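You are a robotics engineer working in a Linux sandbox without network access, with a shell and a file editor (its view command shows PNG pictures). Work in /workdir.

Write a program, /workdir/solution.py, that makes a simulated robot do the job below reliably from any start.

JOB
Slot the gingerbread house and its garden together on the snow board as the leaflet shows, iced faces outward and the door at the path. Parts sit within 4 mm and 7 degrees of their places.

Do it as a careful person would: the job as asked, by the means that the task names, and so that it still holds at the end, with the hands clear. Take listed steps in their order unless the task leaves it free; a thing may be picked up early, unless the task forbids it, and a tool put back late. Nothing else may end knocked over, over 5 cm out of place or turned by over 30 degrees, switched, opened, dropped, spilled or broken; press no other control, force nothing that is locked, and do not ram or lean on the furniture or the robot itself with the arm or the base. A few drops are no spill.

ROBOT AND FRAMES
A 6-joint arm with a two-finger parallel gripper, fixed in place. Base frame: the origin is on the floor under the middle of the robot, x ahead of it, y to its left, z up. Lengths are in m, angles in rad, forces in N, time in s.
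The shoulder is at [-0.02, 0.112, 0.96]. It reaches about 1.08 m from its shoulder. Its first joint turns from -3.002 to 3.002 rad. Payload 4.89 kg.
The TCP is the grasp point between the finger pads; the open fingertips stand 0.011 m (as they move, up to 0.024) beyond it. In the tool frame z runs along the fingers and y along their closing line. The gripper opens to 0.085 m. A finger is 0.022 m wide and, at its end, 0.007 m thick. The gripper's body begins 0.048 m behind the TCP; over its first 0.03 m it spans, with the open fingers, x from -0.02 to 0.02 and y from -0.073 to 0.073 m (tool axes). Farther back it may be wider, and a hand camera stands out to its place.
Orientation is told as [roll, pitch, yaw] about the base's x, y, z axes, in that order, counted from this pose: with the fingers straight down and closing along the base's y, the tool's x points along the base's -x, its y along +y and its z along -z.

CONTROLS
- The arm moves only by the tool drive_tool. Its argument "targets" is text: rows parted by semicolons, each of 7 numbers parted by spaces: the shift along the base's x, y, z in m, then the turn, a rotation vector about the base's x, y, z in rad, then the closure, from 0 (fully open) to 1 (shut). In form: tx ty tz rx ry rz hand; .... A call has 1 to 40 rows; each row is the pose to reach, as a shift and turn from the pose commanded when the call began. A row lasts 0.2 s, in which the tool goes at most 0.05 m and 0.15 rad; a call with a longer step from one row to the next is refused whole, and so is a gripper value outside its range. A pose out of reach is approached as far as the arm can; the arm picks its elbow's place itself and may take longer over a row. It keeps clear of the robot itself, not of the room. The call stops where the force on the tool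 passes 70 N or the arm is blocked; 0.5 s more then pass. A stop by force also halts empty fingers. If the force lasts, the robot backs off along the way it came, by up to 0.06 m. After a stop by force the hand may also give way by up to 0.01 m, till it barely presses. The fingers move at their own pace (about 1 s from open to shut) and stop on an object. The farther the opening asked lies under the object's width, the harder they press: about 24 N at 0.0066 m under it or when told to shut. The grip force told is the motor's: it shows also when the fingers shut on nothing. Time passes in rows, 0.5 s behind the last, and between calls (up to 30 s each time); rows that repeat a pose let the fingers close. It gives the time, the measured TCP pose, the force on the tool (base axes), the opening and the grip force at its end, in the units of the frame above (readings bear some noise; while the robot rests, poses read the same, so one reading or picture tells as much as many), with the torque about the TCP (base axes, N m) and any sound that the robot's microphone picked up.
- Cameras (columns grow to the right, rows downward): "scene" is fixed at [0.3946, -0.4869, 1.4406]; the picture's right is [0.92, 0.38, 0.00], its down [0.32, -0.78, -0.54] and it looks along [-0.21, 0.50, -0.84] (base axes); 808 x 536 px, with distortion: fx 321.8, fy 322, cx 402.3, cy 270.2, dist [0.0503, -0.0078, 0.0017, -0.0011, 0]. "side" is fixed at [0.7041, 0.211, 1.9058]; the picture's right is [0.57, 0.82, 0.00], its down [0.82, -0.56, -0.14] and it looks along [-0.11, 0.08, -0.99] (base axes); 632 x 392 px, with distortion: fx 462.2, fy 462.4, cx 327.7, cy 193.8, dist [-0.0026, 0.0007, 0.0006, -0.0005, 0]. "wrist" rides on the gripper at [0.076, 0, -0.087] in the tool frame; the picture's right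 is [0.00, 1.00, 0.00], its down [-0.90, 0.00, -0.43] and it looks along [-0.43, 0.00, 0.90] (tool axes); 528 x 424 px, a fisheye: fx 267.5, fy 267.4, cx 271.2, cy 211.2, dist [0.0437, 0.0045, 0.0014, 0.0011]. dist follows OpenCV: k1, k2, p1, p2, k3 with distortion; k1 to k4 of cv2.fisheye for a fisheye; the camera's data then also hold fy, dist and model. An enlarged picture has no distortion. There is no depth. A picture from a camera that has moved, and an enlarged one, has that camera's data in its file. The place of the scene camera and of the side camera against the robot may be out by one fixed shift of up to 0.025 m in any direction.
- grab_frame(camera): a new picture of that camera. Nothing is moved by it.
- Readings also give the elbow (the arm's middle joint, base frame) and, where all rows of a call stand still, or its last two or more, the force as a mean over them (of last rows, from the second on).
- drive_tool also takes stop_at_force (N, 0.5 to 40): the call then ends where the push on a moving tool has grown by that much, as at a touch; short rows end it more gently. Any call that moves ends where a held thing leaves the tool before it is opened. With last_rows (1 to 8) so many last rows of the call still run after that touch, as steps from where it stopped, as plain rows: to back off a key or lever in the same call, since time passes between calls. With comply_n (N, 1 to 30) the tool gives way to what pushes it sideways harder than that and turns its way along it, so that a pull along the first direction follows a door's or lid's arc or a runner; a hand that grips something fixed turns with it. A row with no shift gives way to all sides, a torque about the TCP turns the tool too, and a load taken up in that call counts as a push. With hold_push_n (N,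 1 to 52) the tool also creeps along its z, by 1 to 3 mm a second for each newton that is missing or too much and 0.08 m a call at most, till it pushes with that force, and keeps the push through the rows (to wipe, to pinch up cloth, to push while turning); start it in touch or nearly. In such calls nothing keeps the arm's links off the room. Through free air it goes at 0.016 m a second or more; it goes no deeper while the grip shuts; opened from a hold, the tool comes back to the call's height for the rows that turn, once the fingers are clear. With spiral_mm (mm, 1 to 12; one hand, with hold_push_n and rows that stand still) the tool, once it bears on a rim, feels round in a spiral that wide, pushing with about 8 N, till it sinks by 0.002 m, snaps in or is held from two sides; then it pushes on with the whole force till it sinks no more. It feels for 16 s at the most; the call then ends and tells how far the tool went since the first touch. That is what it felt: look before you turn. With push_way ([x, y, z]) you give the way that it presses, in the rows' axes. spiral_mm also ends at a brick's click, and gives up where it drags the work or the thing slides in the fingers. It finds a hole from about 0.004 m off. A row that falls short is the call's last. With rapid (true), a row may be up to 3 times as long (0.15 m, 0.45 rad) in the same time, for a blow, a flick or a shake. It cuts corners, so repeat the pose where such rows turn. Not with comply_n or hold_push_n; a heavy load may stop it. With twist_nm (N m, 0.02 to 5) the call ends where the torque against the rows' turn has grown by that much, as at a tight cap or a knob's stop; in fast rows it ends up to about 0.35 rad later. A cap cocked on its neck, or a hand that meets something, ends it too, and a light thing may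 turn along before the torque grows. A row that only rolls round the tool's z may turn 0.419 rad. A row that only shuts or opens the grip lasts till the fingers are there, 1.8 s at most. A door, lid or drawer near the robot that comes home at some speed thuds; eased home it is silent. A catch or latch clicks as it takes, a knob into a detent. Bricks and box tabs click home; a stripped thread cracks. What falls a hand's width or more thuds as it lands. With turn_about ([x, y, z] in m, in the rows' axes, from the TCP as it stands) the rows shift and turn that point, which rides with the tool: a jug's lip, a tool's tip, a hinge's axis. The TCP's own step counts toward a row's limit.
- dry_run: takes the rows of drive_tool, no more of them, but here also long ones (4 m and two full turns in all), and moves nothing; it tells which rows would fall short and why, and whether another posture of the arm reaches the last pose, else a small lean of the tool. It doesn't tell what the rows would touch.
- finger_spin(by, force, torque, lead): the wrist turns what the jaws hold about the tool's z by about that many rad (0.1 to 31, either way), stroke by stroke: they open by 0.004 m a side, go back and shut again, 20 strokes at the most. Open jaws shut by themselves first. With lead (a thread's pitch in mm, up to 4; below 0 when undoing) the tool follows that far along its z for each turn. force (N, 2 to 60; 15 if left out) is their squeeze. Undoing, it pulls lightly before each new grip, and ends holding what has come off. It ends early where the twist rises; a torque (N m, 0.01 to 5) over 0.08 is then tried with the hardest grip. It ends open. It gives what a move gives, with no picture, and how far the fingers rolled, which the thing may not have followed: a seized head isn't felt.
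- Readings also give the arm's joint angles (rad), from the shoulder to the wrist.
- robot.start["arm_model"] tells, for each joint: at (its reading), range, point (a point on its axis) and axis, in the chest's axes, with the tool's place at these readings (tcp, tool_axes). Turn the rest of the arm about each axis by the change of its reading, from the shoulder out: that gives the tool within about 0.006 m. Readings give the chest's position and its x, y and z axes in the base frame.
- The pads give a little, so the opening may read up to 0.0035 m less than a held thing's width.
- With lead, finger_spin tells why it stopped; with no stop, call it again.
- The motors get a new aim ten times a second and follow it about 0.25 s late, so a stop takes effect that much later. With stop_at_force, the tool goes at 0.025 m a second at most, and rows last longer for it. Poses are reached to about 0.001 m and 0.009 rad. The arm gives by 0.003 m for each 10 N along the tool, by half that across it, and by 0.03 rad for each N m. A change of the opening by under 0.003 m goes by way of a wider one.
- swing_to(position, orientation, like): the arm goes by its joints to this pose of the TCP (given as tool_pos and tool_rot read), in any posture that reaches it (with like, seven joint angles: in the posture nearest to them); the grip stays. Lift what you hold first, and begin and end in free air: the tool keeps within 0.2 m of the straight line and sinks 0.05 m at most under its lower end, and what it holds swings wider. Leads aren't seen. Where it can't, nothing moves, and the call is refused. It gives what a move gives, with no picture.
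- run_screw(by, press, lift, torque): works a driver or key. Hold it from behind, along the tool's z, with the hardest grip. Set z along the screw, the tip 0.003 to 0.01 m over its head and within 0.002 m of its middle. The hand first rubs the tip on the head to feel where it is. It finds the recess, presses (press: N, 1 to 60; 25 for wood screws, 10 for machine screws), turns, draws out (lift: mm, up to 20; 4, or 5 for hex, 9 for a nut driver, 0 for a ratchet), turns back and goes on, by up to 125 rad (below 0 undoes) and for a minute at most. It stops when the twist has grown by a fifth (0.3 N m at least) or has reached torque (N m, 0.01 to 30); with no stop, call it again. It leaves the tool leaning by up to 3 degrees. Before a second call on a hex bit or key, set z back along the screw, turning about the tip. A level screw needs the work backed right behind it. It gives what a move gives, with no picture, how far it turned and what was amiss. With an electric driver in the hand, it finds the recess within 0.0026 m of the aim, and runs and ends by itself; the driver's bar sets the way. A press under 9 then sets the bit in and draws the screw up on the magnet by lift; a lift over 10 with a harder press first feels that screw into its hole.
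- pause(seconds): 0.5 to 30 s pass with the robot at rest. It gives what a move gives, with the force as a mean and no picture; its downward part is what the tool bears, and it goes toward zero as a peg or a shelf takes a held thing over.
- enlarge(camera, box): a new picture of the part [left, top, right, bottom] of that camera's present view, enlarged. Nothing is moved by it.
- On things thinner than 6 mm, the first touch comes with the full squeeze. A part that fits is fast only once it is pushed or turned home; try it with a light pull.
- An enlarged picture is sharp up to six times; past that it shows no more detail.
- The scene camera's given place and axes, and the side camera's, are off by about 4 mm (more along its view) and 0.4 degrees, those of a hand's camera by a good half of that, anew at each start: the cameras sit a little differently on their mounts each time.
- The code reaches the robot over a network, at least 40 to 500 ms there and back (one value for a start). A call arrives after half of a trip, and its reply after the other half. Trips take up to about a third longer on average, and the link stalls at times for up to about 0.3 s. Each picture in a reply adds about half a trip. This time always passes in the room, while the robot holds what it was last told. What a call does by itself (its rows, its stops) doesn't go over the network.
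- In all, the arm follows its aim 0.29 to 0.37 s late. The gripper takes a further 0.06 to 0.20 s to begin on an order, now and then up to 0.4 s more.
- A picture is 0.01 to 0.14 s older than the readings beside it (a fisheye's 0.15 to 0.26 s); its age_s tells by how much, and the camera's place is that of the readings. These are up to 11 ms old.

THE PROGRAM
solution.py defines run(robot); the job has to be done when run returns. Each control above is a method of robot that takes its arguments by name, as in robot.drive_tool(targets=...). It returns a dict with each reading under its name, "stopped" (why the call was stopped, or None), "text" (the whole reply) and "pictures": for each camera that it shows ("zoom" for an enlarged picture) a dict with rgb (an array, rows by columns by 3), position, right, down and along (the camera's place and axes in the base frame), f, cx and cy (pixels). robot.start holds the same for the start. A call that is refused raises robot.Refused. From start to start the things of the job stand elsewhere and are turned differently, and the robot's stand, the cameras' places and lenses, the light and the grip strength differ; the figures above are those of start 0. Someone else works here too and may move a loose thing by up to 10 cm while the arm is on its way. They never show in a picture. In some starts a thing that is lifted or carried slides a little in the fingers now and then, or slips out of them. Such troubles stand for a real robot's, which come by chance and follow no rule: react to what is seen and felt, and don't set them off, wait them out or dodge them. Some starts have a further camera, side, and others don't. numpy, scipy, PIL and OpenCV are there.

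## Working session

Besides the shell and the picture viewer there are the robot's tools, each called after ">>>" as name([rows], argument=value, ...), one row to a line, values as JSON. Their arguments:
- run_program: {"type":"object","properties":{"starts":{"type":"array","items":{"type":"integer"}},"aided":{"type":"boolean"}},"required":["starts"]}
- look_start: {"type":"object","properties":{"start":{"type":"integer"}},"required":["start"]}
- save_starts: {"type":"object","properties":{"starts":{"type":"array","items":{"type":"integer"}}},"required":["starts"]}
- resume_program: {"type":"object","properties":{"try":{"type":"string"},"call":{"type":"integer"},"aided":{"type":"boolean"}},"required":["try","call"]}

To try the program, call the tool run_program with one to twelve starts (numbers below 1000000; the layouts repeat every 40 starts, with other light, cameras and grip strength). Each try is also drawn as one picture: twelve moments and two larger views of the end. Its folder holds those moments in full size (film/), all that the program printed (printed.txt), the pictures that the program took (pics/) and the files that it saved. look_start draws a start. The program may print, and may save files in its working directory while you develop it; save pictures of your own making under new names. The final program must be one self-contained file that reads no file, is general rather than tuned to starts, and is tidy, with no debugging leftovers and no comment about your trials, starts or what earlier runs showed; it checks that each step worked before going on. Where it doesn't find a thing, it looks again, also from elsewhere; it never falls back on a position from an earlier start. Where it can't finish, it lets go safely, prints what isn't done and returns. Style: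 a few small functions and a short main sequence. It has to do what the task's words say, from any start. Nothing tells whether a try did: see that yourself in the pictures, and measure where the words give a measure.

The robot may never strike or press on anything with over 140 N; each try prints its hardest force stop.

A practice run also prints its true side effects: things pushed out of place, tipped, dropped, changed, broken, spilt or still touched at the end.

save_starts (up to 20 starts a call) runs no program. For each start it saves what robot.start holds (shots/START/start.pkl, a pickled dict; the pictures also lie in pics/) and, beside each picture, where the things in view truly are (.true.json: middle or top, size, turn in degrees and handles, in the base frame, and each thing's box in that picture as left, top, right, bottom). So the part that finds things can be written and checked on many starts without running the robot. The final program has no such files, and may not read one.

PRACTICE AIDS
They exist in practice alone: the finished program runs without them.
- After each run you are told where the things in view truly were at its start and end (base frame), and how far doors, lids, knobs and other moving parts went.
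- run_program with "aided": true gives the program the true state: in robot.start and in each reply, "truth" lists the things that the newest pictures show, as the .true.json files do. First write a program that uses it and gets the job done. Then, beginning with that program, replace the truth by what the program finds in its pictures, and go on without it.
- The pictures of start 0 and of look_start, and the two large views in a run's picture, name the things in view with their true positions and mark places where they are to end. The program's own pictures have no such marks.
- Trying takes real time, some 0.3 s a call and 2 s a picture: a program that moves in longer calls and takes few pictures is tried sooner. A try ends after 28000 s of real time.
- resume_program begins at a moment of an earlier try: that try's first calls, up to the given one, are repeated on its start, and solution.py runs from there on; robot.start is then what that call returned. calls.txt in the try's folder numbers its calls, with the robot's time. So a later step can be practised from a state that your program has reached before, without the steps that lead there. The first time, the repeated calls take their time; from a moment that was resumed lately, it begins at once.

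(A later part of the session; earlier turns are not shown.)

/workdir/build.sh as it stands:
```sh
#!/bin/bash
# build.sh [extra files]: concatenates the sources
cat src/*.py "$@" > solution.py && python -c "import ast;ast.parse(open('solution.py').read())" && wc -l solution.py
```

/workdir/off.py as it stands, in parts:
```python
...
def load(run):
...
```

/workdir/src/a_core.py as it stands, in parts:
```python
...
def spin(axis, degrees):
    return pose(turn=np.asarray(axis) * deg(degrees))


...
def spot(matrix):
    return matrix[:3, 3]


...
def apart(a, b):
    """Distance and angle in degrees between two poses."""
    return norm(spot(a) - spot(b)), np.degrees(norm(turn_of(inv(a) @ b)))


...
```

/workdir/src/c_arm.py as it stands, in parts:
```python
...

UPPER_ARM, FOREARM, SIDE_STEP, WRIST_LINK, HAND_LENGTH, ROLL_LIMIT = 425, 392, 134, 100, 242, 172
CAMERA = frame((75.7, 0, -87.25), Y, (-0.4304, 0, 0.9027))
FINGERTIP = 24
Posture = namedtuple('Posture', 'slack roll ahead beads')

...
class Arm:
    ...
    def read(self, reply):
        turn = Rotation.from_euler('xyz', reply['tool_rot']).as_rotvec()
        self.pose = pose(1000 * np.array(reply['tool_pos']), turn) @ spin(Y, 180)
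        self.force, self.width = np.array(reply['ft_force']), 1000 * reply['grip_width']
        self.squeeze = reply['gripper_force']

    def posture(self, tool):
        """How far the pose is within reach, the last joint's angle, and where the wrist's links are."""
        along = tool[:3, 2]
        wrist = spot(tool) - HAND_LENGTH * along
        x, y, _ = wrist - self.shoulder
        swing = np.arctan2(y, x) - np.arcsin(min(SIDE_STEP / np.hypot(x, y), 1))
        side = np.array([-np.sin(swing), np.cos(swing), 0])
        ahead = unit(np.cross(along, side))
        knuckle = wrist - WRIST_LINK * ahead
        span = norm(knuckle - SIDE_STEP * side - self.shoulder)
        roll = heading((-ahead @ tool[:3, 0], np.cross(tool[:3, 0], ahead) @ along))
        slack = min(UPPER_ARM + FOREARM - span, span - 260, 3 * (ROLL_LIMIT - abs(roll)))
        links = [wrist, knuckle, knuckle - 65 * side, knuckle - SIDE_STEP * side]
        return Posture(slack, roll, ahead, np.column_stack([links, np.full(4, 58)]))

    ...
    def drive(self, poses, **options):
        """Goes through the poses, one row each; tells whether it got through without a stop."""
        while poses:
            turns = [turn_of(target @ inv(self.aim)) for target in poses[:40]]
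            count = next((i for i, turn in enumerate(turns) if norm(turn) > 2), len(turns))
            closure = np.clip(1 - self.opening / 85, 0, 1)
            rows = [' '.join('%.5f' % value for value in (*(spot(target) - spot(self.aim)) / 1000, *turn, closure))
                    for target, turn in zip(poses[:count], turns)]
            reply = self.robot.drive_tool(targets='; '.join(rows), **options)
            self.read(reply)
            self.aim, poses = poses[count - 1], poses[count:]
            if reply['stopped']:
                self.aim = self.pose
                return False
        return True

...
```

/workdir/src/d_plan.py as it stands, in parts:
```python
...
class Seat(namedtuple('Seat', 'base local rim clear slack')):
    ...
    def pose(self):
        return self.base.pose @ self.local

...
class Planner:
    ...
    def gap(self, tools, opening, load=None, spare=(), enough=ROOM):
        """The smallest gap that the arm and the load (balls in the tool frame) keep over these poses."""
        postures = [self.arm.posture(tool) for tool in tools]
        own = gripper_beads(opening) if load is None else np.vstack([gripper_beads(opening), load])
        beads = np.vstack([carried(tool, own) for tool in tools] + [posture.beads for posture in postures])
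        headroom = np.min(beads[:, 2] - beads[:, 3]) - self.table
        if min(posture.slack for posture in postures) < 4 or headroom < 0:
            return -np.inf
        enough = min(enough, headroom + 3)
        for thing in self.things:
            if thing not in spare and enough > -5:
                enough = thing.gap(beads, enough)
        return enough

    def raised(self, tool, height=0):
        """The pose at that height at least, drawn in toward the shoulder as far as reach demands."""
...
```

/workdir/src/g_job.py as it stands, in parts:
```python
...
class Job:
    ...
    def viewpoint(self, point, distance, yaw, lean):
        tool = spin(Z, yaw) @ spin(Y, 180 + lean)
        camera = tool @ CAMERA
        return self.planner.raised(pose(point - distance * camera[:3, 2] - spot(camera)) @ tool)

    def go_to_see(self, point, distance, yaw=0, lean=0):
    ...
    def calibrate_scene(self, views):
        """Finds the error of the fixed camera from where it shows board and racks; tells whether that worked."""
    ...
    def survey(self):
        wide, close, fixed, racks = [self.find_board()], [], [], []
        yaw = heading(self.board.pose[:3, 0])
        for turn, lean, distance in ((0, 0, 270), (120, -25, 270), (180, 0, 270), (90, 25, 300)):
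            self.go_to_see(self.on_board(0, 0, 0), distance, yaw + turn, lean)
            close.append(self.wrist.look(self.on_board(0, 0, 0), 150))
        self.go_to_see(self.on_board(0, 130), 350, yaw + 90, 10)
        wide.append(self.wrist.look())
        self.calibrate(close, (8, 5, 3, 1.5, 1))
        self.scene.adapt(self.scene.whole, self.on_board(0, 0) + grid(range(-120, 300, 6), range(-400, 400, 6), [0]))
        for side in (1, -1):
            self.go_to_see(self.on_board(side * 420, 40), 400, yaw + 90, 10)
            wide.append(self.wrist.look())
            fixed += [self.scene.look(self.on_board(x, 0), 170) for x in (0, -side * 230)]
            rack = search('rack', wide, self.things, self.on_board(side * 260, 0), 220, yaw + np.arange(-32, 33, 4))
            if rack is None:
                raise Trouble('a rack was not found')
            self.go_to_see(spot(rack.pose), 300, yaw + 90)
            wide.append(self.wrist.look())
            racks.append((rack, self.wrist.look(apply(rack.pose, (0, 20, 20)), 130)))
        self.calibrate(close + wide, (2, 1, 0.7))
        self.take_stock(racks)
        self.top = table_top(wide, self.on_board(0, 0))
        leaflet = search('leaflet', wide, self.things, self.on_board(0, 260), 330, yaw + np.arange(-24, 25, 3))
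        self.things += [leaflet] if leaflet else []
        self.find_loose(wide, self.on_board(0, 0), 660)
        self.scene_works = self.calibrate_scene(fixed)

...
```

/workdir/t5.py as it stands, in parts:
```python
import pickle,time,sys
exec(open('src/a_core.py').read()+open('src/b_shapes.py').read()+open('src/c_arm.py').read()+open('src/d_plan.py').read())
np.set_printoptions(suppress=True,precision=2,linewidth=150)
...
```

```bash
cd /workdir && cat dev.py off.py v1.py; ls runs
```

```text
# ================================================================ development only
import pickle as _pickle, time as _time, traceback as _tb
_LOG = []
_STATE = {'time': 0, 'truth': None, 'snaps': []}
_OUT = open('trace.txt', 'w')
def _say(*a):
    print('[%d t%.0f]' % (len(_LOG) - 1, _STATE['time']), *a, file=_OUT, flush=True)
    if a[0] in ('lost', 'detour') or 'held thing' in str(a): print('[%d]' % (len(_LOG) - 1), *a)
class _Logged:
    def __init__(self, robot):
        self._r, self.start, self.Refused = robot, robot.start, robot.Refused
        _LOG.append(('start', {}, robot.start))
    def __getattr__(self, name):
        def call(**kw):
            reply = getattr(self._r, name)(**kw)
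            _LOG.append((name, kw, reply))
            _STATE['time'] = reply.get('time_s', _STATE['time'])
            if reply.get('truth'): _STATE['truth'] = reply['truth']
            noise = [l for l in reply['text'].split('\n') if 'sound' in l or 'crash' in l or 'thud' in l]
            if reply.get('stopped') or noise:
                _say(name, 'STOPPED', str(reply.get('stopped'))[11:60], noise, reply.get('ft_force'))
            return reply
        return call
def _desc(t):
    return '%s %s yaw %.1f' % (t.kind, t.middle().round(1), heading(t.pose[:3, 2 if t.kind in ('lollipop', 'stick') else 0]))
def _rel(a, b):
    d = inv(a) @ b
    return '%s %s' % (spot(d).round(2), np.degrees(turn_of(d)).round(2))
def _truth(t):
    T = _STATE['truth']
    if not T: return ''
    T = T['things'] if isinstance(T, dict) else T
    c = t.middle() if t.kind != 'lollipop' else apply(t.pose, (0, 0, -18.5))
    if t.kind == 'roof': c = apply(t.pose, (0, 0, 12))
    T = [x for x in T if t.kind.split()[-1] in x['name']]
    if not T: return ''
    x = min(T, key=lambda x: norm(1000 * np.array(x['centre']) - c))
    return 'belief-true %s tilt %s' % ((c - 1000 * np.array(x['centre'])).round(1), x['tilt'])
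def _snap(job, label):
    _STATE['snaps'].append(dict(label=label, call=len(_LOG) - 1, things=[(t.kind, t.pose.copy(), job.things.index(t.base) if t.base in job.things else None) for t in job.things],
        wrist=job.wrist.mount.copy(), scene=job.scene.mount.copy(), balance=(job.wrist.balance, job.scene.balance), table=job.planner.table,
        top=None if job.top is None else job.top.start, hold=job.hold, held=job.things.index(job.held) if job.held else None))
def _trace(cls, name, after):
    if not hasattr(cls, name): return
    inner = getattr(cls, name)
    def outer(self, *a, **k):
        before = dict(hold=getattr(self, 'hold', None), pose=a[0].pose.copy() if a and isinstance(a[0], Thing) else None, cpu=_time.process_time(), force=self.arm.force)
        result = inner(self, *a, **k)
        text = after(self, a, result, before)
        if text: _say(name, text)
        if name in _SNAP: _snap(self, name)
        return result
    setattr(cls, name, outer)
_SNAP = ('survey', 'check_place', 'check_hold', 'do', 'look_for', 'inspect')
_lean = lambda tool: np.degrees(np.arccos(np.clip(-tool[2, 2], -1, 1)))
_plan = lambda j, a, r, b: '%s: ' % _desc(a[0]) + ('NONE' if r is None else 'lean %.0f>%.0f' % (_lean(a[0].pose @ r[0].tool), _lean(r[1].pose @ r[0].tool))) + ' cpu %.1f' % (_time.process_time() - b['cpu'])
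_trace(Job, 'survey', lambda j, a, r, b: 'scene %s mount %s cpu %.0f\n    ' % (j.scene_works, spot(j.scene.mount).round(1), _time.process_time() - b['cpu']) + '\n    '.join(_desc(t) for t in j.things if t.base is None))
_trace(Job, 'direct', lambda j, a, r, b: r is not None and _plan(j, a, r, b))
_trace(Job, 'detour', _plan)
_trace(Job, 'check_place', lambda j, a, r, b: '%s moved %s %s' % (r, _rel(b['pose'], a[0].pose), _truth(a[0])))
_trace(Job, 'close_on', lambda j, a, r, b: '%s width %.1f squeeze %.1f force %s' % (r, j.arm.width, j.arm.squeeze, j.arm.force))
_trace(Job, 'check_hold', lambda j, a, r, b: 'met %.2f moved %s w %.1f sq %.1f %s' % (r, _rel(b['hold'], j.hold), j.arm.width, j.arm.squeeze, _truth(j.held)))
_trace(Job, 'lower', lambda j, a, r, b: '%s at %s dF %s' % (r, _rel(a[0], j.arm.pose @ j.hold), j.arm.force - b['force']))
_trace(Job, 'sits', lambda j, a, r, b: '%s %s %s' % (r, _rel(a[1], a[0].pose), _truth(a[0])))
_trace(Job, 'inspect', lambda j, a, r, b: 'met %.2f' % r)
_trace(Job, 'showing_pose', lambda j, a, r, b: 'from hover %s cpu %.1f' % (np.round(apart(r, pose(a[0].lift) @ a[0].pose @ inv(j.hold))), _time.process_time() - b['cpu']))
_trace(Job, 'lost', lambda j, a, r, b: a[0].kind)
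_trace(Job, 'do', lambda j, a, r, b: 'DONE %s cpu %.0f' % (STEPS[a[0]][0], _time.process_time() - b['cpu']))
def _dump():
    out = []
    for name, kw, reply in _LOG:
        reply = dict(reply)
        reply['pictures'] = {k: {a: b for a, b in dict(p).items() if a != 'rgb'} for k, p in (reply.get('pictures') or {}).items()}
        out.append((name, kw, reply))
    _pickle.dump(out, open('log.pkl', 'wb'))
    _pickle.dump(_STATE['snaps'], open('snaps.pkl', 'wb'))
_run = run
def run(robot):
    np.set_printoptions(suppress=True, precision=2, linewidth=170)
    try:
        _run(_Logged(robot))
    except Exception:
        print(_tb.format_exc())
    finally:
        _dump()
"""offline helpers: exec this"""
import pickle,glob,time,sys,json,os
exec(''.join(open(f).read() for f in sorted(glob.glob('/workdir/src/*.py'))))
np.set_printoptions(suppress=True,precision=2,linewidth=170)
def load(run):
    L=pickle.load(open(f'/workdir/runs/{run}/log.pkl','rb'))
    files=sorted(f for f in glob.glob(f'/workdir/runs/{run}/pics/*.png') if not os.path.basename(f).startswith('000'))
    k=0
    for i,(name,kw,r) in enumerate(L):
        for cam,p in r['pictures'].items():
            f=f'/workdir/runs/{run}/pics/000_{cam}.png' if i==0 else files[k]
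            k+=i>0
            p['rgb']=cv2.imread(f)[:,:,::-1].copy(); p['file']=f
    return L
class Fake:
    class Refused(Exception): pass
    def __init__(s,L): s.start=L[0][2]
def views_of(L):
    arm=Arm(Fake(L)); eye=Eye(arm,'wrist'); V=[]
    for name,kw,r in L[1:]:
        if 'tool_pos' in r: arm.read(r)
        for p in r['pictures'].values(): V.append(View(eye,p))
    return arm,eye,V
def draw(view,group,things=(),scale=1.5,reach=1.5,mask=True):
    im=np.clip(view.picture['rgb'][:,:,::-1]*(1-.35*(view.free<.5)*mask)[...,None]+np.array([60,0,0])*((view.free<.5)*mask)[...,None],0,255).astype(np.uint8)
    im=cv2.resize(im,None,fx=scale,fy=scale,interpolation=cv2.INTER_CUBIC)
    if 1:
        for c in view.outline(group,things):
            e=view.edges(*c,reach); uv=view.project(e.points)
            miss=abs(np.sum((uv-e.pixels)*e.normals,1))/np.maximum(e.scale,2)
            for p,f,m in zip(uv,e.found,miss):
                cv2.circle(im,tuple(np.int32(((p+.5)*scale-.5)*16)),20,(0,255,0) if f and m<.4 else (0,255,255) if f else (255,0,255),-1,cv2.LINE_AA,4)
    return im
def sheet(ims,n,out='/workdir/tmp_m.png'):
    H=max(i.shape[0] for i in ims);W=max(i.shape[1] for i in ims)
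    cs=[np.pad(i,((0,H-i.shape[0]),(0,W-i.shape[1]),(0,0))) for i in ims]
    while len(cs)%n: cs.append(cs[0]*0)
    cv2.imwrite(out,np.vstack([np.hstack(cs[i:i+n]) for i in range(0,len(cs),n)]))
def desc(t): return '%s %s yaw %.1f'%(t.kind,t.middle().round(1),heading(t.pose[:3,2 if t.kind in('lollipop','stick') else 0]))
def snaps(run): return pickle.load(open(f'/workdir/runs/{run}/snaps.pkl','rb'))
def restore(run,snap,L=None):
    """a Job as it was at a snapshot, and the views taken just before it"""
    L=L or load(run); job=Job(Fake(L))
    th=job.things; th+=[Thing(k,p) for k,p,b in snap['things']]
    for t,(k,p,b) in zip(th,snap['things']): t.base=None if b is None else th[b]
    job.board=th[0]; job.wrist.mount,job.scene.mount=snap['wrist'],snap['scene']; job.wrist.balance,job.scene.balance=snap['balance']
    job.planner.table=snap['table']; job.top=Prism('t',snap['top'],(0,2000)); job.hold=snap['hold']; job.held=None if snap['held'] is None else th[snap['held']]
    V=[]
    for name,kw,r in L[1:snap['call']+1]:
        if 'tool_pos' in r: job.arm.read(r)
    job.arm.aim=job.arm.pose; job.arm.opening=job.arm.width
    i=snap['call']
    while L[i][0] in('enlarge','grab_frame'):
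        V.insert(0,View(job.wrist if L[i][1]['camera']=='wrist' else job.scene,list(L[i][2]['pictures'].values())[0])); i-=1
    return job,V
# draws the beliefs over the pictures of the snapshots at the given calls: v1.py run call call ...
exec(open('off.py').read())
run=sys.argv[1]; L=load(run); ims=[]
for c in map(int,sys.argv[2:]):
    sn=[s for s in snaps(run) if s['call']==c][-1]; job,V=restore(run,sn,L)
    for v in V:
        near=[t for t in job.things if t.kind not in('leaflet',) and norm(t.middle()-spot(job.arm.pose))<170]
        ims.append(draw(v,near,job.things,scale=620/v.rgb.shape[1]))
sheet(ims,min(len(ims),2 if len(ims)==4 else 3))
003_start0
004_start15
005_start0
006_start0
007_start0
008_start0
009_start0
010_start0
010_start17
010_start29
010_start34
010_start4
010_start9
011_start0
012_start0
012_start1
012_start2
012_start3
013_start0
013_start1
013_start2
013_start4
013_start5
013_start6
013_start7
013_start8
```

```bash
cd /workdir && for s in 0 1 2 4 5 6 7 8; do echo "== $s"; head -c 1300 runs/013_start$s/trace.txt; done; cat runs/013_start7/calls.txt | cut -c1-110 | head -70
```

```text
== 0
[28 t45] survey scene True mount [-10.6  -6.1  -9.9] cpu 28
    board [639.9 300.2 747.9] yaw -90.0
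    rack [654.9  65.3 748. ] yaw -86.1
    rack [665.  536.1 748. ] yaw -89.7
    leaflet [947.9 375.1 872.4] yaw 8.9
    roof [ 678.2 -165.9  743.7] yaw 32.6
    roof [587.3 763.  743.6] yaw 35.1
    stick [ 558.7 -127.2  755.2] yaw 76.7
    rest [ 558.7 -127.2  741.9] yaw 76.7
    lollipop [513.8 532.2 749.3] yaw 58.2
    lollipop [667.7 -36.8 749.5] yaw -32.2
[28 t45] direct wall [690.  536.3 782. ] yaw -89.7: lean 0>0 cpu 0.2
[30 t76] check_place True moved [-0.2   0.   -0.03] [-0.07  0.03  0.06] belief-true [0.1 0.5 0. ] tilt 0
[34 t84] close_on True width 6.9 squeeze 21.6 force [0.2 0.3 0.7]
== 1
[28 t40] survey scene True mount [ 9.8 -8.2 -1.6] cpu 28
    board [689.7 300.1 747.8] yaw -90.0
    rack [629.8  61.5 747.9] yaw -85.9
    rack [738.2 535.1 747.8] yaw -93.8
    leaflet [997.7 354.  872.3] yaw -12.2
    roof [ 787.7 -132.   743.8] yaw -77.3
    roof [705.3 734.9 743.3] yaw -20.0
    stick [530.2 -98.3 756.2] yaw 78.1
    rest [530.2 -98.3 741.8] yaw 78.1
    lollipop [615.7 593.8 749.4] yaw 121.7
    lollipop [664.  -62.4 749.5] yaw 114.3
[28 t40] direct wall [763.2 533.5 781.9] yaw -93.8: lean 0>0 cpu 0.2
[30 t70] check_place True moved [-0.16 -0.    0.06] [ 0.09 -0.05  0.09] belief-true [ 0.1  0.7 -0.1] tilt 0
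[33 t76] close_on True width 6.8 squeeze 37.5 force [-1.1  0.6  0. ]
== 2
[28 t42] survey scene True mount [ 10.9   4.1 -16.4] cpu 36
    board [689.9 200.4 747.5] yaw -90.0
    rack [730.  -67.3 747.7] yaw -76.8
    rack [636.3 449.9 747.6] yaw -82.2
    leaflet [991.9 158.4 872. ] yaw -9.0
    roof [ 700.8 -276.5  743.2] yaw -31.1
    roof [583.8 642.6 743.3] yaw 40.7
    stick [559.7 -98.4 755.4] yaw -77.1
    rest [559.7 -98.4 741.5] yaw -77.1
    lollipop [575.2   1.5 749.3] yaw -21.3
    lollipop [775.5 462.2 749. ] yaw -93.0
[28 t42] direct wall [661.  453.3 781.6] yaw -82.2: lean 0>0 cpu 0.3
[30 t76] check_place True moved [-0.01  0.    0.13] [-0.16  0.02  0.02] belief-true [ 0.   0.3 -0.4] tilt 0
[33 t82] close_on True width 6.8 squeeze 20.3 force [ 0.2 -0.7 -0.1]
== 4
[28 t40] survey scene True mount [-8.8 -2.  -8.3] cpu 36
    board [740.3 350.5 747.8] yaw -90.0
    rack [660.2 113.  748. ] yaw -92.3
    rack [708.9 585.2 747.9] yaw -85.3
    leaflet [1036.3  362.5  872.3] yaw -0.1
    roof [959.6 -48.8 743.5] yaw 140.9
    roof [742.7 798.7 743.4] yaw 122.6
    stick [655.8 -42.1 755.2] yaw -58.0
    rest [655.8 -42.1 741.8] yaw -58.0
    lollipop [579.4 461.4 749.6] yaw 77.2
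    lollipop [871.  603.8 749.4] yaw 155.3
[28 t40] direct wall [733.8 587.3 781.9] yaw -85.3: lean 0>0 cpu 0.2
[30 t75] check_place True moved [-0.   -0.    0.52] [-0.14  0.02  0.02] belief-true [ 0.3  0.2 -0.1] tilt 0
[36 t84] close_on True width 6.8 squeeze 34.2 force [ 0.3 -0.4 -0.3]
== 5
[28 t39] survey scene True mount [  1.3   1.8 -18. ] cpu 31
    board [589.6 200.  747.9] yaw -90.0
    rack [590.9 -45.  748. ] yaw -87.7
    rack [575.  443.1 748. ] yaw -90.0
    leaflet [906.6 211.8 872.4] yaw 3.1
    roof [ 604.3 -191.8  743.8] yaw -87.2
    roof [786.2 617.1 743.6] yaw 159.6
    stick [ 476.  -206.4  754.2] yaw 61.0
    rest [ 476.  -206.4  741.9] yaw 61.0
    lollipop [ 616.4 -290.9  747.5] yaw 166.5
    lollipop [724.8 368.5 749.9] yaw -149.1
[28 t39] direct wall [600.  443.1 782. ] yaw -90.0: lean 0>0 cpu 0.3
[30 t72] check_place True moved [-0.45 -0.01  0.29] [ 0.07 -0.1   0.12] belief-true [-0.3  0.7  0. ] tilt 0
[33 t77] close_on True width 6.7 squeeze 19.3 force [ 0.4 -1.  -0.3]
== 6
[28 t41] survey scene True mount [-11.1   2.  -15.6] cpu 31
    board [690.5 200.  748. ] yaw -90.0
    rack [628.6 -30.3 748.2] yaw -91.2
    rack [686.1 435.7 748.1] yaw -86.6
    leaflet [995.5 152.  872.5] yaw -11.5
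    roof [ 845.7 -187.5  744.1] yaw 126.7
    roof [645.7 630.2 743.6] yaw -26.6
    stick [ 562.9 -223.2  756.2] yaw 58.7
    rest [ 562.9 -223.2  742. ] yaw 58.7
    lollipop [544.8 328.6 749.8] yaw -109.6
    lollipop [813.4 -23.7 749.5] yaw 126.9
[28 t41] direct wall [711.  437.2 782.2] yaw -86.6: lean 0>0 cpu 0.3
[30 t74] check_place True moved [-0.04 -0.    0.11] [-0.05 -0.07 -0.06] belief-true [1.  0.2 0.2] tilt 0
[35 t83] close_on True width 6.9 squeeze 20.4 force [0.5 0.6 0.7]
== 7
[43 t195] survey scene True mount [  9.7 -15.    5.4] cpu 119
    board [590.6 150.4 748.7] yaw -90.0
    rack [594.8 -88.9 748.7] yaw -92.5
    rack [641.8 434.5 748.8] yaw -90.5
    leaflet [907.6 129.5 873.2] yaw 11.9
    roof [ 738.1 -315.4  744.4] yaw -51.0
    roof [508.1 635.1 744.3] yaw -135.2
    stick [ 503.2 -271.3  757.3] yaw 73.9
    rest [ 503.2 -271.3  742.7] yaw 73.9
    lollipop [447.1 308.8 750.1] yaw -34.9
    lollipop [ 442.7 -135.7  749.8] yaw -126.7
[43 t195] direct wall [666.8 434.3 782.8] yaw -90.5: lean 0>0 cpu 0.3
[45 t228] check_place True moved [-0.2  -0.   -0.22] [ 0.12  0.02 -0.05] belief-true [-0.1  0.5  0.8] tilt 0
[55 t245] close_on True width 7.4 squeeze 14.5 force [ 0.8 -0.5  0.4]
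== 8
[28 t44] survey scene True mount [-10.7  -3.5 -14.8] cpu 26
    board [589.8 350.4 747.5] yaw -90.0
    rack [638.   67.7 747.6] yaw -78.6
    rack [596.1 626.  747.6] yaw -102.9
    leaflet [885.8 371.3 872. ] yaw 3.0
    roof [ 595.5 -134.4  743.1] yaw -175.3
    roof [702.6 826.5 743.1] yaw -52.4
    stick [437.3  29.8 754.3] yaw 64.5
    rest [437.3  29.8 741.5] yaw 64.5
    lollipop [451.5 -82.  748.4] yaw -69.1
    lollipop [409.9 401.9 749. ] yaw -178.2
[28 t44] direct wall [620.4 620.5 781.6] yaw -102.9: lean 0>0 cpu 0.3
[30 t73] check_place True moved [-0.16 -0.    0.07] [0.2  0.01 0.1 ] belief-true [ 0.3  0.7 -0.4] tilt 0
[36 t83] close_on True width 6.9 squeeze 24.4 force [0.7 0.1 0.6]
1 3.8 s drive_tool
2 3.9 s grab_frame
3 4.3 s grab_frame
4 9.1 s drive_tool
5 9.3 s enlarge
6 48.2 s drive_tool
7 57.1 s drive_tool
8 66.0 s drive_tool
9 74.9 s drive_tool
10 83.8 s drive_tool
11 92.1 s drive_tool
12 93.4 s drive_tool
13 94.7 s drive_tool
14 95.9 s drive_tool
15 96.1 s enlarge
16 120.1 s drive_tool
17 129.0 s drive_tool
18 137.9 s drive_tool
19 146.8 s drive_tool
20 155.6 s drive_tool
21 164.5 s drive_tool
22 166.6 s drive_tool
23 168.6 s drive_tool
24 170.3 s drive_tool
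25 170.5 s enlarge
26 175.0 s drive_tool
27 175.2 s enlarge
28 177.4 s drive_tool
29 177.6 s grab_frame
30 181.7 s drive_tool
31 181.8 s grab_frame
32 182.1 s enlarge
33 182.6 s enlarge
34 185.7 s drive_tool
35 185.8 s grab_frame
36 186.2 s enlarge
37 190.2 s drive_tool
38 190.4 s grab_frame
39 190.8 s enlarge
40 191.5 s enlarge
41 194.7 s drive_tool
42 194.9 s grab_frame
43 195.2 s enlarge
44 228.0 s drive_tool
45 228.2 s enlarge
46 229.9 s drive_tool
47 233.0 s drive_tool
48 234.7 s drive_tool
49 235.9 s drive_tool
50 237.2 s drive_tool
51 239.3 s drive_tool
52 240.6 s drive_tool
53 241.9 s drive_tool
54 243.2 s drive_tool
55 244.9 s drive_tool
56 247.0 s drive_tool
```

```bash
cd /workdir && cat > t16.py <<'E'
exec(open('off.py').read())
L=pickle.load(open('runs/013_start7/log.pkl','rb'))
print(L[0][2]['chest position'], L[0][2]['arm_model']['point'][0], L[0][2]['joint angles'] if 'joint angles' in L[0][2] else L[0][2].keys())
for i,(n,kw,r) in enumerate(L[:57]):
    if n=='drive_tool':
        print(i,len(kw['targets'].split(';')),np.round(r['tool_pos'],3),np.round(r['tool_rot'],2),np.round(r.get('joint angles',r.get('joints',[0])),2), r['grip_width'], kw['targets'].split(';')[-1])
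E
python t16.py
```

```text
[-0.0001, 0.0001, 0.9599] [0.06, 0.0, 0.0] [-0.607, 0.119, 0.0, 1.719, 1.838, 1.571, -0.607]
1 13 [0.6  0.25 1.09] [-0.    0.09  0.  ] [0.2  0.26 0.   1.37 1.55 1.56 0.2 ] 0.0852  0.02918 0.44150 0.05961 0.00000 0.08727 0.00000 0.00000
4 16 [0.59 0.19 0.91] [-0.   -0.   -1.57] [0.11 0.29 0.   1.86 2.14 1.57 1.68] 0.0852  -0.00967 -0.05921 -0.18271 -0.06859 -0.06850 -1.57103 0.00000
6 40 [0.54 0.17 1.03] [ 0.04  0.02 -1.63] [0.07 0.01 0.   1.86 1.91 1.55 1.7 ] 0.0852  -0.05184 -0.01939 0.11822 0.02420 -0.03927 -0.06006 0.00000
7 40 [0.48 0.15 1.03] [ 0.08  0.06 -1.71] [ 0.01 -0.17  0.    2.04  1.95  1.52  1.72] 0.0852  -0.05760 -0.02154 0.00000 0.03101 -0.04226 -0.08016 0.00000
8 40 [0.42 0.13 1.03] [ 0.11  0.11 -1.81] [-0.08 -0.38  0.    2.2   1.95  1.48  1.75] 0.0852  -0.05760 -0.02154 0.00000 0.03757 -0.03922 -0.10370 0.00000
9 40 [0.37 0.11 1.03] [ 0.13  0.16 -1.96] [-0.2  -0.62  0.    2.33  1.86  1.44  1.78] 0.0852  -0.05760 -0.02154 0.00000 0.04966 -0.03264 -0.14907 0.00000
10 40 [0.31 0.09 1.03] [ 0.1   0.24 -2.22] [-0.45 -0.92  0.    2.41  1.63  1.36  1.8 ] 0.0852  -0.05760 -0.02154 0.00000 0.07937 -0.01538 -0.26009 0.00000
11 40 [0.26 0.07 1.03] [-0.13  0.28 -3.06] [-1.25 -1.35  0.    2.34  0.93  1.27  1.79] 0.0852  -0.05760 -0.02154 0.00000 0.25868 0.09254 -0.92646 0.00000
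12 40 [0.26 0.07 1.03] [-0.13  0.28 -3.06] [-1.25 -1.35  0.    2.34  0.93  1.27  1.79] 0.0852  -0.05760 -0.02154 0.00000 0.10116 -0.00200 -0.24762 0.00000
13 40 [0.26 0.07 1.03] [-0.13  0.28 -3.06] [-1.25 -1.35  0.    2.34  0.93  1.27  1.79] 0.0852  -0.05760 -0.02154 0.00000 0.61861 0.31401 -1.69115 0.00000
14 25 [0.26 0.07 1.03] [-0.13  0.28 -3.06] [-1.25 -1.35  0.    2.34  0.93  1.27  1.79] 0.0852  -0.02448 -0.00915 -0.15000 0.17895 0.07846 -0.42861 0.00000
16 40 [0.31 0.07 1.15] [ 0.44 -0.03 -1.28] [-0.7  -1.05  0.    2.16  1.39  1.23  0.63] 0.0852  0.05017 0.01029 0.12000 -0.64141 -0.33230 1.64236 0.00000
17 40 [0.36 0.09 1.15] [ 0.26 -0.4  -0.13] [-0.52 -0.85  0.    2.16  1.58  1.18 -0.39] 0.0852  0.05574 0.01143 0.00000 -0.38655 -0.17115 1.09527 0.00000
18 40 [0.42 0.1  1.15] [-0.09 -0.37  1.04] [-0.35 -0.56  0.    2.02  1.63  1.22 -1.35] 0.0852  0.05574 0.01143 0.00000 -0.31535 -0.12851 1.03287 0.00000
19 40 [0.47 0.11 1.15] [-0.18 -0.16  1.93] [-0.2  -0.3   0.    1.84  1.61  1.34 -2.11] 0.0852  0.05574 0.01143 0.00000 -0.22645 -0.07500 0.86274 0.00000
20 40 [0.53 0.12 1.15] [-0.12 -0.05  2.51] [-0.09 -0.1   0.    1.65  1.57  1.45 -2.6 ] 0.0852  0.05574 0.01143 0.00000 -0.13590 -0.02058 0.59203 0.00000
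21 40 [0.58 0.13 1.15] [-0.03 -0.01  3.02] [-0.02  0.07  0.    1.47  1.54  1.54 -3.04] 0.0852  0.05574 0.01143 0.00000 -0.09763 0.00174 0.51389 0.00000
22 40 [0.59 0.14 1.15] [-0.01 -0.01  3.06] [ 0.    0.09  0.    1.45  1.53  1.56 -3.06] 0.0852  0.05574 0.01143 0.00000 -0.07093 0.01682 0.47893 0.00000
23 40 [0.59 0.14 1.15] [ 0.   -0.01  3.07] [ 0.02  0.11  0.    1.43  1.53  1.57 -3.06] 0.0852  0.05574 0.01143 0.00000 -0.04849 0.02906 0.45990 0.00000
24 34 [0.6  0.15 1.15] [ 0.01 -0.01  3.08] [ 0.03  0.12  0.    1.41  1.52  1.58 -3.06] 0.0852  0.03902 0.00800 -0.08822 -0.02187 0.02706 0.31452 0.00000
26 17 [0.63 0.19 1.19] [0.45 0.01 1.52] [ 0.07  0.55  0.    0.7   0.8   1.53 -1.45] 0.0852  0.02921 0.04046 0.03246 -0.34175 0.34265 -1.54357 0.00000
28 6 [0.69 0.19 1.22] [ 0.19 -0.    1.52] [ 0.07  0.58  0.    0.56  0.96  1.54 -1.45] 0.0852  0.06676 -0.00009 0.03329 -0.00034 -0.26180 -0.00000 0.00000
30 13 [ 0.59 -0.23  1.27] [ 0.19 -0.    1.52] [-0.61  0.37  0.    0.77  0.98  1.67 -2.12] 0.0852  -0.10191 -0.41972 0.04848 -0.00000 -0.00000 -0.00000 0.00000
34 8 [ 0.55 -0.05  1.18] [ 0.02 -0.01  1.52] [-0.38 -0.03  0.    1.49  1.44  1.56 -1.9 ] 0.0852  -0.04125 0.18294 -0.08685 -0.00023 -0.17453 -0.00000 0.00000
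37 18 [0.58 0.47 1.25] [ 0.15 -0.02  1.6 ] [ 0.51  0.82  0.    0.07  0.76  1.49 -1.1 ] 0.0852  0.03980 0.65706 0.08685 0.00023 0.17453 -0.00000 0.00000
41 7 [0.59 0.33 1.16] [-0.03 -0.02  1.6 ] [ 0.34  0.26  0.    1.24  1.53  1.56 -1.26] 0.0852  0.00730 -0.13706 -0.08685 -0.00023 -0.17453 -0.00000 0.00000
44 18 [0.67 0.33 1.09] [-0.02 -0.02 -3.12] [ 0.29  0.45  0.    1.15  1.59  1.54 -2.88] 0.0188  0.07686 0.00094 -0.06897 -0.00010 0.00030 1.56272 0.77647
46 3 [0.67 0.33 1.07] [-0.02 -0.02 -3.12] [ 0.29  0.45  0.    1.2   1.64  1.54 -2.88] 0.0188  -0.00000 0.00011 -0.02100 0.00080 -0.00206 0.00037 0.77647
47 11 [0.67 0.41 0.9 ] [-0.01 -0.    2.04] [ 0.41  0.66  0.    1.32  1.99  1.57 -1.63] 0.0188  0.00077 0.08546 -0.17511 -0.02073 -0.00000 -1.12149 0.77647
48 4 [0.67 0.43 0.86] [-0.01  0.    1.71] [ 0.44  0.72  0.    1.32  2.05  1.57 -1.27] 0.0188  0.00013 0.01642 -0.03607 -0.00000 -0.00000 -0.33545 0.77647
49 2 [0.67 0.43 0.85] [-0.   -0.01  1.6 ] [ 0.44  0.73  0.    1.32  2.06  1.57 -1.16] 0.0188  0.00053 0.00298 -0.00631 -0.00000 0.00501 -0.10166 0.77647
50 2 [0.67 0.43 0.85] [-0.   -0.    1.58] [ 0.44  0.74  0.    1.32  2.06  1.57 -1.14] 0.0188  0.00021 0.00146 -0.00175 -0.00000 0.00000 -0.02816 0.77647
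51 6 [0.67 0.43 0.83] [-0.   -0.    1.58] [ 0.44  0.77  0.    1.34  2.1   1.57 -1.14] 0.0188  0.00005 0.00001 -0.02400 -0.00000 -0.00000 -0.00000 0.77647
52 2 [0.67 0.43 0.83] [-0.   -0.    1.57] [ 0.44  0.77  0.    1.34  2.1   1.57 -1.13] 0.0188  0.00025 0.00027 0.00025 -0.00000 -0.00000 -0.00996 0.77647
53 2 [0.67 0.43 0.83] [-0.   -0.    1.56] [ 0.44  0.77  0.    1.33  2.1   1.57 -1.12] 0.0188  0.00025 0.00027 0.00025 -0.00000 0.00000 -0.00436 0.77647
54 2 [0.67 0.43 0.83] [-0.   -0.    1.56] [ 0.44  0.77  0.    1.33  2.1   1.57 -1.12] 0.0188  -0.00031 -0.00053 -0.00063 -0.00000 -0.00000 -0.00000 0.77647
55 2 [0.67 0.43 0.83] [-0.   -0.    1.56] [ 0.44  0.77  0.    1.33  2.1   1.57 -1.12] 0.0074  0.00000 0.00000 0.00000 -0.00000 -0.00000 -0.00000 0.97647
56 6 [0.67 0.43 0.85] [-0.   -0.    1.56] [ 0.44  0.74  0.    1.31  2.05  1.57 -1.12] 0.0069  0.00000 0.00000 0.02600 -0.00000 -0.00000 -0.00000 0.97647
```

```bash
cd /workdir && python - <<'E'
import re
def sub(f,a,b):
    s=open(f).read(); assert s.count(a)==1,(f,a,s.count(a)); open(f,'w').write(s.replace(a,b))
sub('src/c_arm.py',"Posture = namedtuple('Posture', 'slack roll ahead beads')","Posture = namedtuple('Posture', 'slack roll beads')")
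sub('src/c_arm.py',"slack = min(UPPER_ARM + FOREARM - span, span - 260, 3 * (ROLL_LIMIT - abs(roll)))\n","slack = min(UPPER_ARM + FOREARM - span, span - 260)\n")
sub('src/c_arm.py',"Posture(slack, roll, ahead, np","Posture(slack, roll, np")
sub('src/c_arm.py',"            if reply['stopped']:\n","            if reply['stopped'] or np.greater(apart(self.pose, self.aim), (15, 5)).any():\n")
sub('src/d_plan.py',"if min(posture.slack for posture in postures) < 4 or headroom < 0:","if any(posture.slack < 4 or abs(posture.roll) > ROLL_LIMIT for posture in postures) or headroom < 0:")
sub('src/c_arm.py',"425, 392, 134, 100, 242, 172","425, 392, 134, 100, 242, 170")
sub('src/g_job.py','''        tool = spin(Z, yaw) @ spin(Y, 180 + lean)
        camera = tool @ CAMERA
        return self.planner.raised(pose(point - distance * camera[:3, 2] - spot(camera)) @ tool)
''','''        """A pose from which the hand camera looks at the point, turned and leaning about as asked."""
        for turn in (0, 15, -15, 30, -30):
            tool = spin(Z, yaw + turn) @ spin(Y, 180 + lean)
            camera = tool @ CAMERA
            tool = self.planner.raised(pose(point - distance * camera[:3, 2] - spot(camera)) @ tool)
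            if abs(self.arm.posture(tool).roll) < ROLL_LIMIT - 5:
                break
        return tool
''')
sub('src/g_job.py',"self.scene_works = self.calibrate_scene(fixed)","self.scene_works = bool(self.calibrate_scene(fixed))")
E
grep -n "ahead" src/*.py | grep -v "c_arm"; ./build.sh dev.py
```

```text
1415 solution.py
```

>>> run_program(starts=[0,1,7], aided=true)

```text
start 0: the program ran to its end; ended at 466 s after 216 calls; force stops 0; side effects: cottage fir0 broken; picture: runs/014_start0/film.png
truly, at the start (base frame, m): gingerbread side wall middle [0.69, 0.536, 0.782], turned -90.0 degrees; gingerbread door gable middle [0.74, 0.537, 0.801], turned -90.0 degrees; gingerbread roof panel middle [0.587, 0.762, 0.752], turned 35.0 degrees; gingerbread fence middle [0.59, 0.536, 0.767], turned -90.0 degrees; forked fir half middle [0.64, 0.536, 0.783], turned -90.0 degrees; red lollipop middle [0.504, 0.516, 0.746], turned 148.0 degrees; gingerbread side wall middle [0.679, 0.067, 0.782], turned -86.0 degrees; gingerbread window gable middle [0.729, 0.07, 0.801], turned -86.0 degrees; gingerbread roof panel middle [0.678, -0.165, 0.752], turned 33.0 degrees; gingerbread fence middle [0.58, 0.06, 0.767], turned -86.0 degrees; pointed fir half middle [0.63, 0.063, 0.785], turned -86.0 degrees; red lollipop middle [0.652, -0.027, 0.746], turned -152.0 degrees; peppermint stick middle [0.559, -0.127, 0.754], turned -13.0 degrees; grooved snow board middle [0.64, 0.3, 0.748], turned -90.0 degrees; biscuit rack middle [0.665, 0.536, 0.748], turned -90.0 degrees
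truly, at the end (base frame, m): gingerbread side wall middle [0.674, 0.365, 0.782], turned 180.0 degrees; gingerbread door gable middle [0.627, 0.323, 0.812], turned -90.0 degrees; gingerbread roof panel middle [0.674, 0.367, 0.841], turned 90.0 degrees; gingerbread fence middle [0.59, 0.536, 0.767], turned -90.0 degrees; forked fir half middle [5.8, 3.8, -59.962], turned -90.0 degrees; red lollipop middle [0.504, 0.516, 0.746], turned 148.0 degrees; gingerbread side wall middle [0.674, 0.281, 0.782], turned 0.0 degrees; gingerbread window gable middle [0.721, 0.323, 0.812], turned 90.0 degrees; gingerbread roof panel middle [0.675, 0.279, 0.841], turned -90.0 degrees; gingerbread fence middle [0.58, 0.06, 0.767], turned -86.0 degrees; pointed fir half middle [0.63, 0.063, 0.785], turned -86.0 degrees; red lollipop middle [0.652, -0.027, 0.746], turned -152.0 degrees; peppermint stick middle [0.674, 0.323, 0.874], turned 90.0 degrees; biscuit rack middle [0.665, 0.536, 0.748], turned -90.0 degrees; grooved snow board middle [0.64, 0.3, 0.748], turned -90.0 degrees; leaflet middle [0.944, 0.376, 0.873], turned -82.0 degrees
Stopped: the forked fir is not where it was

start 1: the program ran to its end; ended at 446 s after 238 calls; force stops 0; side effects: cottage fir0 broken; picture: runs/014_start1/film.png
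truly, at the start (base frame, m): gingerbread side wall middle [0.763, 0.533, 0.782], turned -94.0 degrees; gingerbread door gable middle [0.813, 0.53, 0.801], turned -94.0 degrees; gingerbread roof panel middle [0.706, 0.734, 0.752], turned -20.0 degrees; gingerbread fence middle [0.664, 0.54, 0.767], turned -94.0 degrees; forked fir half middle [0.714, 0.537, 0.783], turned -94.0 degrees; red lollipop middle [0.626, 0.578, 0.746], turned 33.0 degrees; gingerbread side wall middle [0.655, 0.063, 0.782], turned -86.0 degrees; gingerbread window gable middle [0.705, 0.067, 0.801], turned -86.0 degrees; gingerbread roof panel middle [0.788, -0.132, 0.752], turned -77.0 degrees; gingerbread fence middle [0.555, 0.056, 0.767], turned -86.0 degrees; pointed fir half middle [0.605, 0.06, 0.785], turned -86.0 degrees; red lollipop middle [0.672, -0.079, 0.746], turned -156.0 degrees; peppermint stick middle [0.531, -0.099, 0.754], turned -12.0 degrees
truly, at the end (base frame, m): gingerbread side wall middle [0.724, 0.364, 0.782], turned -180.0 degrees; gingerbread door gable middle [0.676, 0.322, 0.812], turned -90.0 degrees; gingerbread roof panel middle [0.723, 0.366, 0.841], turned 90.0 degrees; gingerbread fence middle [0.664, 0.54, 0.767], turned -94.0 degrees; forked fir half middle [5.849, 3.8, -59.962], turned -90.0 degrees; red lollipop middle [0.626, 0.578, 0.746], turned 33.0 degrees; gingerbread side wall middle [0.724, 0.28, 0.782], turned 0.0 degrees; gingerbread window gable middle [0.771, 0.322, 0.812], turned 90.0 degrees; gingerbread roof panel middle [0.724, 0.278, 0.841], turned -90.0 degrees; gingerbread fence middle [0.555, 0.056, 0.767], turned -86.0 degrees; pointed fir half middle [0.605, 0.06, 0.785], turned -86.0 degrees; red lollipop middle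 [0.672, -0.079, 0.746], turned -156.0 degrees; peppermint stick middle [0.724, 0.322, 0.874], turned -90.0 degrees; grooved snow board middle [0.69, 0.3, 0.748], turned -90.0 degrees; biscuit rack middle [0.63, 0.062, 0.748], turned -86.0 degrees; leaflet middle [0.997, 0.356, 0.873], turned -101.0 degrees
Stopped: the forked fir is not where it was

start 7: the program ran to its end; ended at 92 s after 11 calls; force stops 0; side effects: none; picture: runs/014_start7/film.png
truly, at the start (base frame, m): gingerbread side wall middle [0.667, 0.434, 0.782], turned -91.0 degrees; gingerbread door gable middle [0.717, 0.433, 0.801], turned -91.0 degrees; gingerbread roof panel middle [0.508, 0.634, 0.752], turned -135.0 degrees; gingerbread fence middle [0.567, 0.435, 0.767], turned -91.0 degrees; forked fir half middle [0.617, 0.434, 0.783], turned -91.0 degrees; red lollipop middle [0.432, 0.319, 0.746], turned 55.0 degrees; gingerbread side wall middle [0.62, -0.09, 0.782], turned -93.0 degrees; gingerbread window gable middle [0.67, -0.092, 0.801], turned -93.0 degrees; gingerbread roof panel middle [0.738, -0.316, 0.752], turned -51.0 degrees; gingerbread fence middle [0.52, -0.086, 0.767], turned -93.0 degrees; pointed fir half middle [0.57, -0.088, 0.785], turned -93.0 degrees; red lollipop middle [0.453, -0.121, 0.746], turned -34.0 degrees; peppermint stick middle [0.503, -0.271, 0.754], turned -16.0 degrees; biscuit rack middle [0.595, -0.089, 0.748], turned -93.0 degrees; wooden rest middle [0.503, -0.271, 0.747], turned -17.0 degrees; grooved snow board middle [0.59, 0.15, 0.748], turned -90.0 degrees
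truly, at the end (base frame, m): gingerbread side wall middle [0.667, 0.434, 0.782], turned -91.0 degrees; gingerbread door gable middle [0.717, 0.433, 0.801], turned -91.0 degrees; gingerbread roof panel middle [0.508, 0.634, 0.752], turned -135.0 degrees; gingerbread fence middle [0.567, 0.435, 0.767], turned -91.0 degrees; forked fir half middle [0.617, 0.434, 0.783], turned -91.0 degrees; red lollipop middle [0.432, 0.319, 0.746], turned 55.0 degrees; gingerbread side wall middle [0.62, -0.09, 0.782], turned -93.0 degrees; gingerbread window gable middle [0.67, -0.092, 0.801], turned -93.0 degrees; gingerbread roof panel middle [0.738, -0.316, 0.752], turned -51.0 degrees; gingerbread fence middle [0.52, -0.086, 0.767], turned -93.0 degrees; pointed fir half middle [0.57, -0.088, 0.785], turned -93.0 degrees; red lollipop middle [0.453, -0.121, 0.746], turned -34.0 degrees; peppermint stick middle [0.503, -0.271, 0.754], turned -16.0 degrees; grooved snow board middle [0.59, 0.15, 0.748], turned -90.0 degrees
Stopped: the arm was stopped on its way
```

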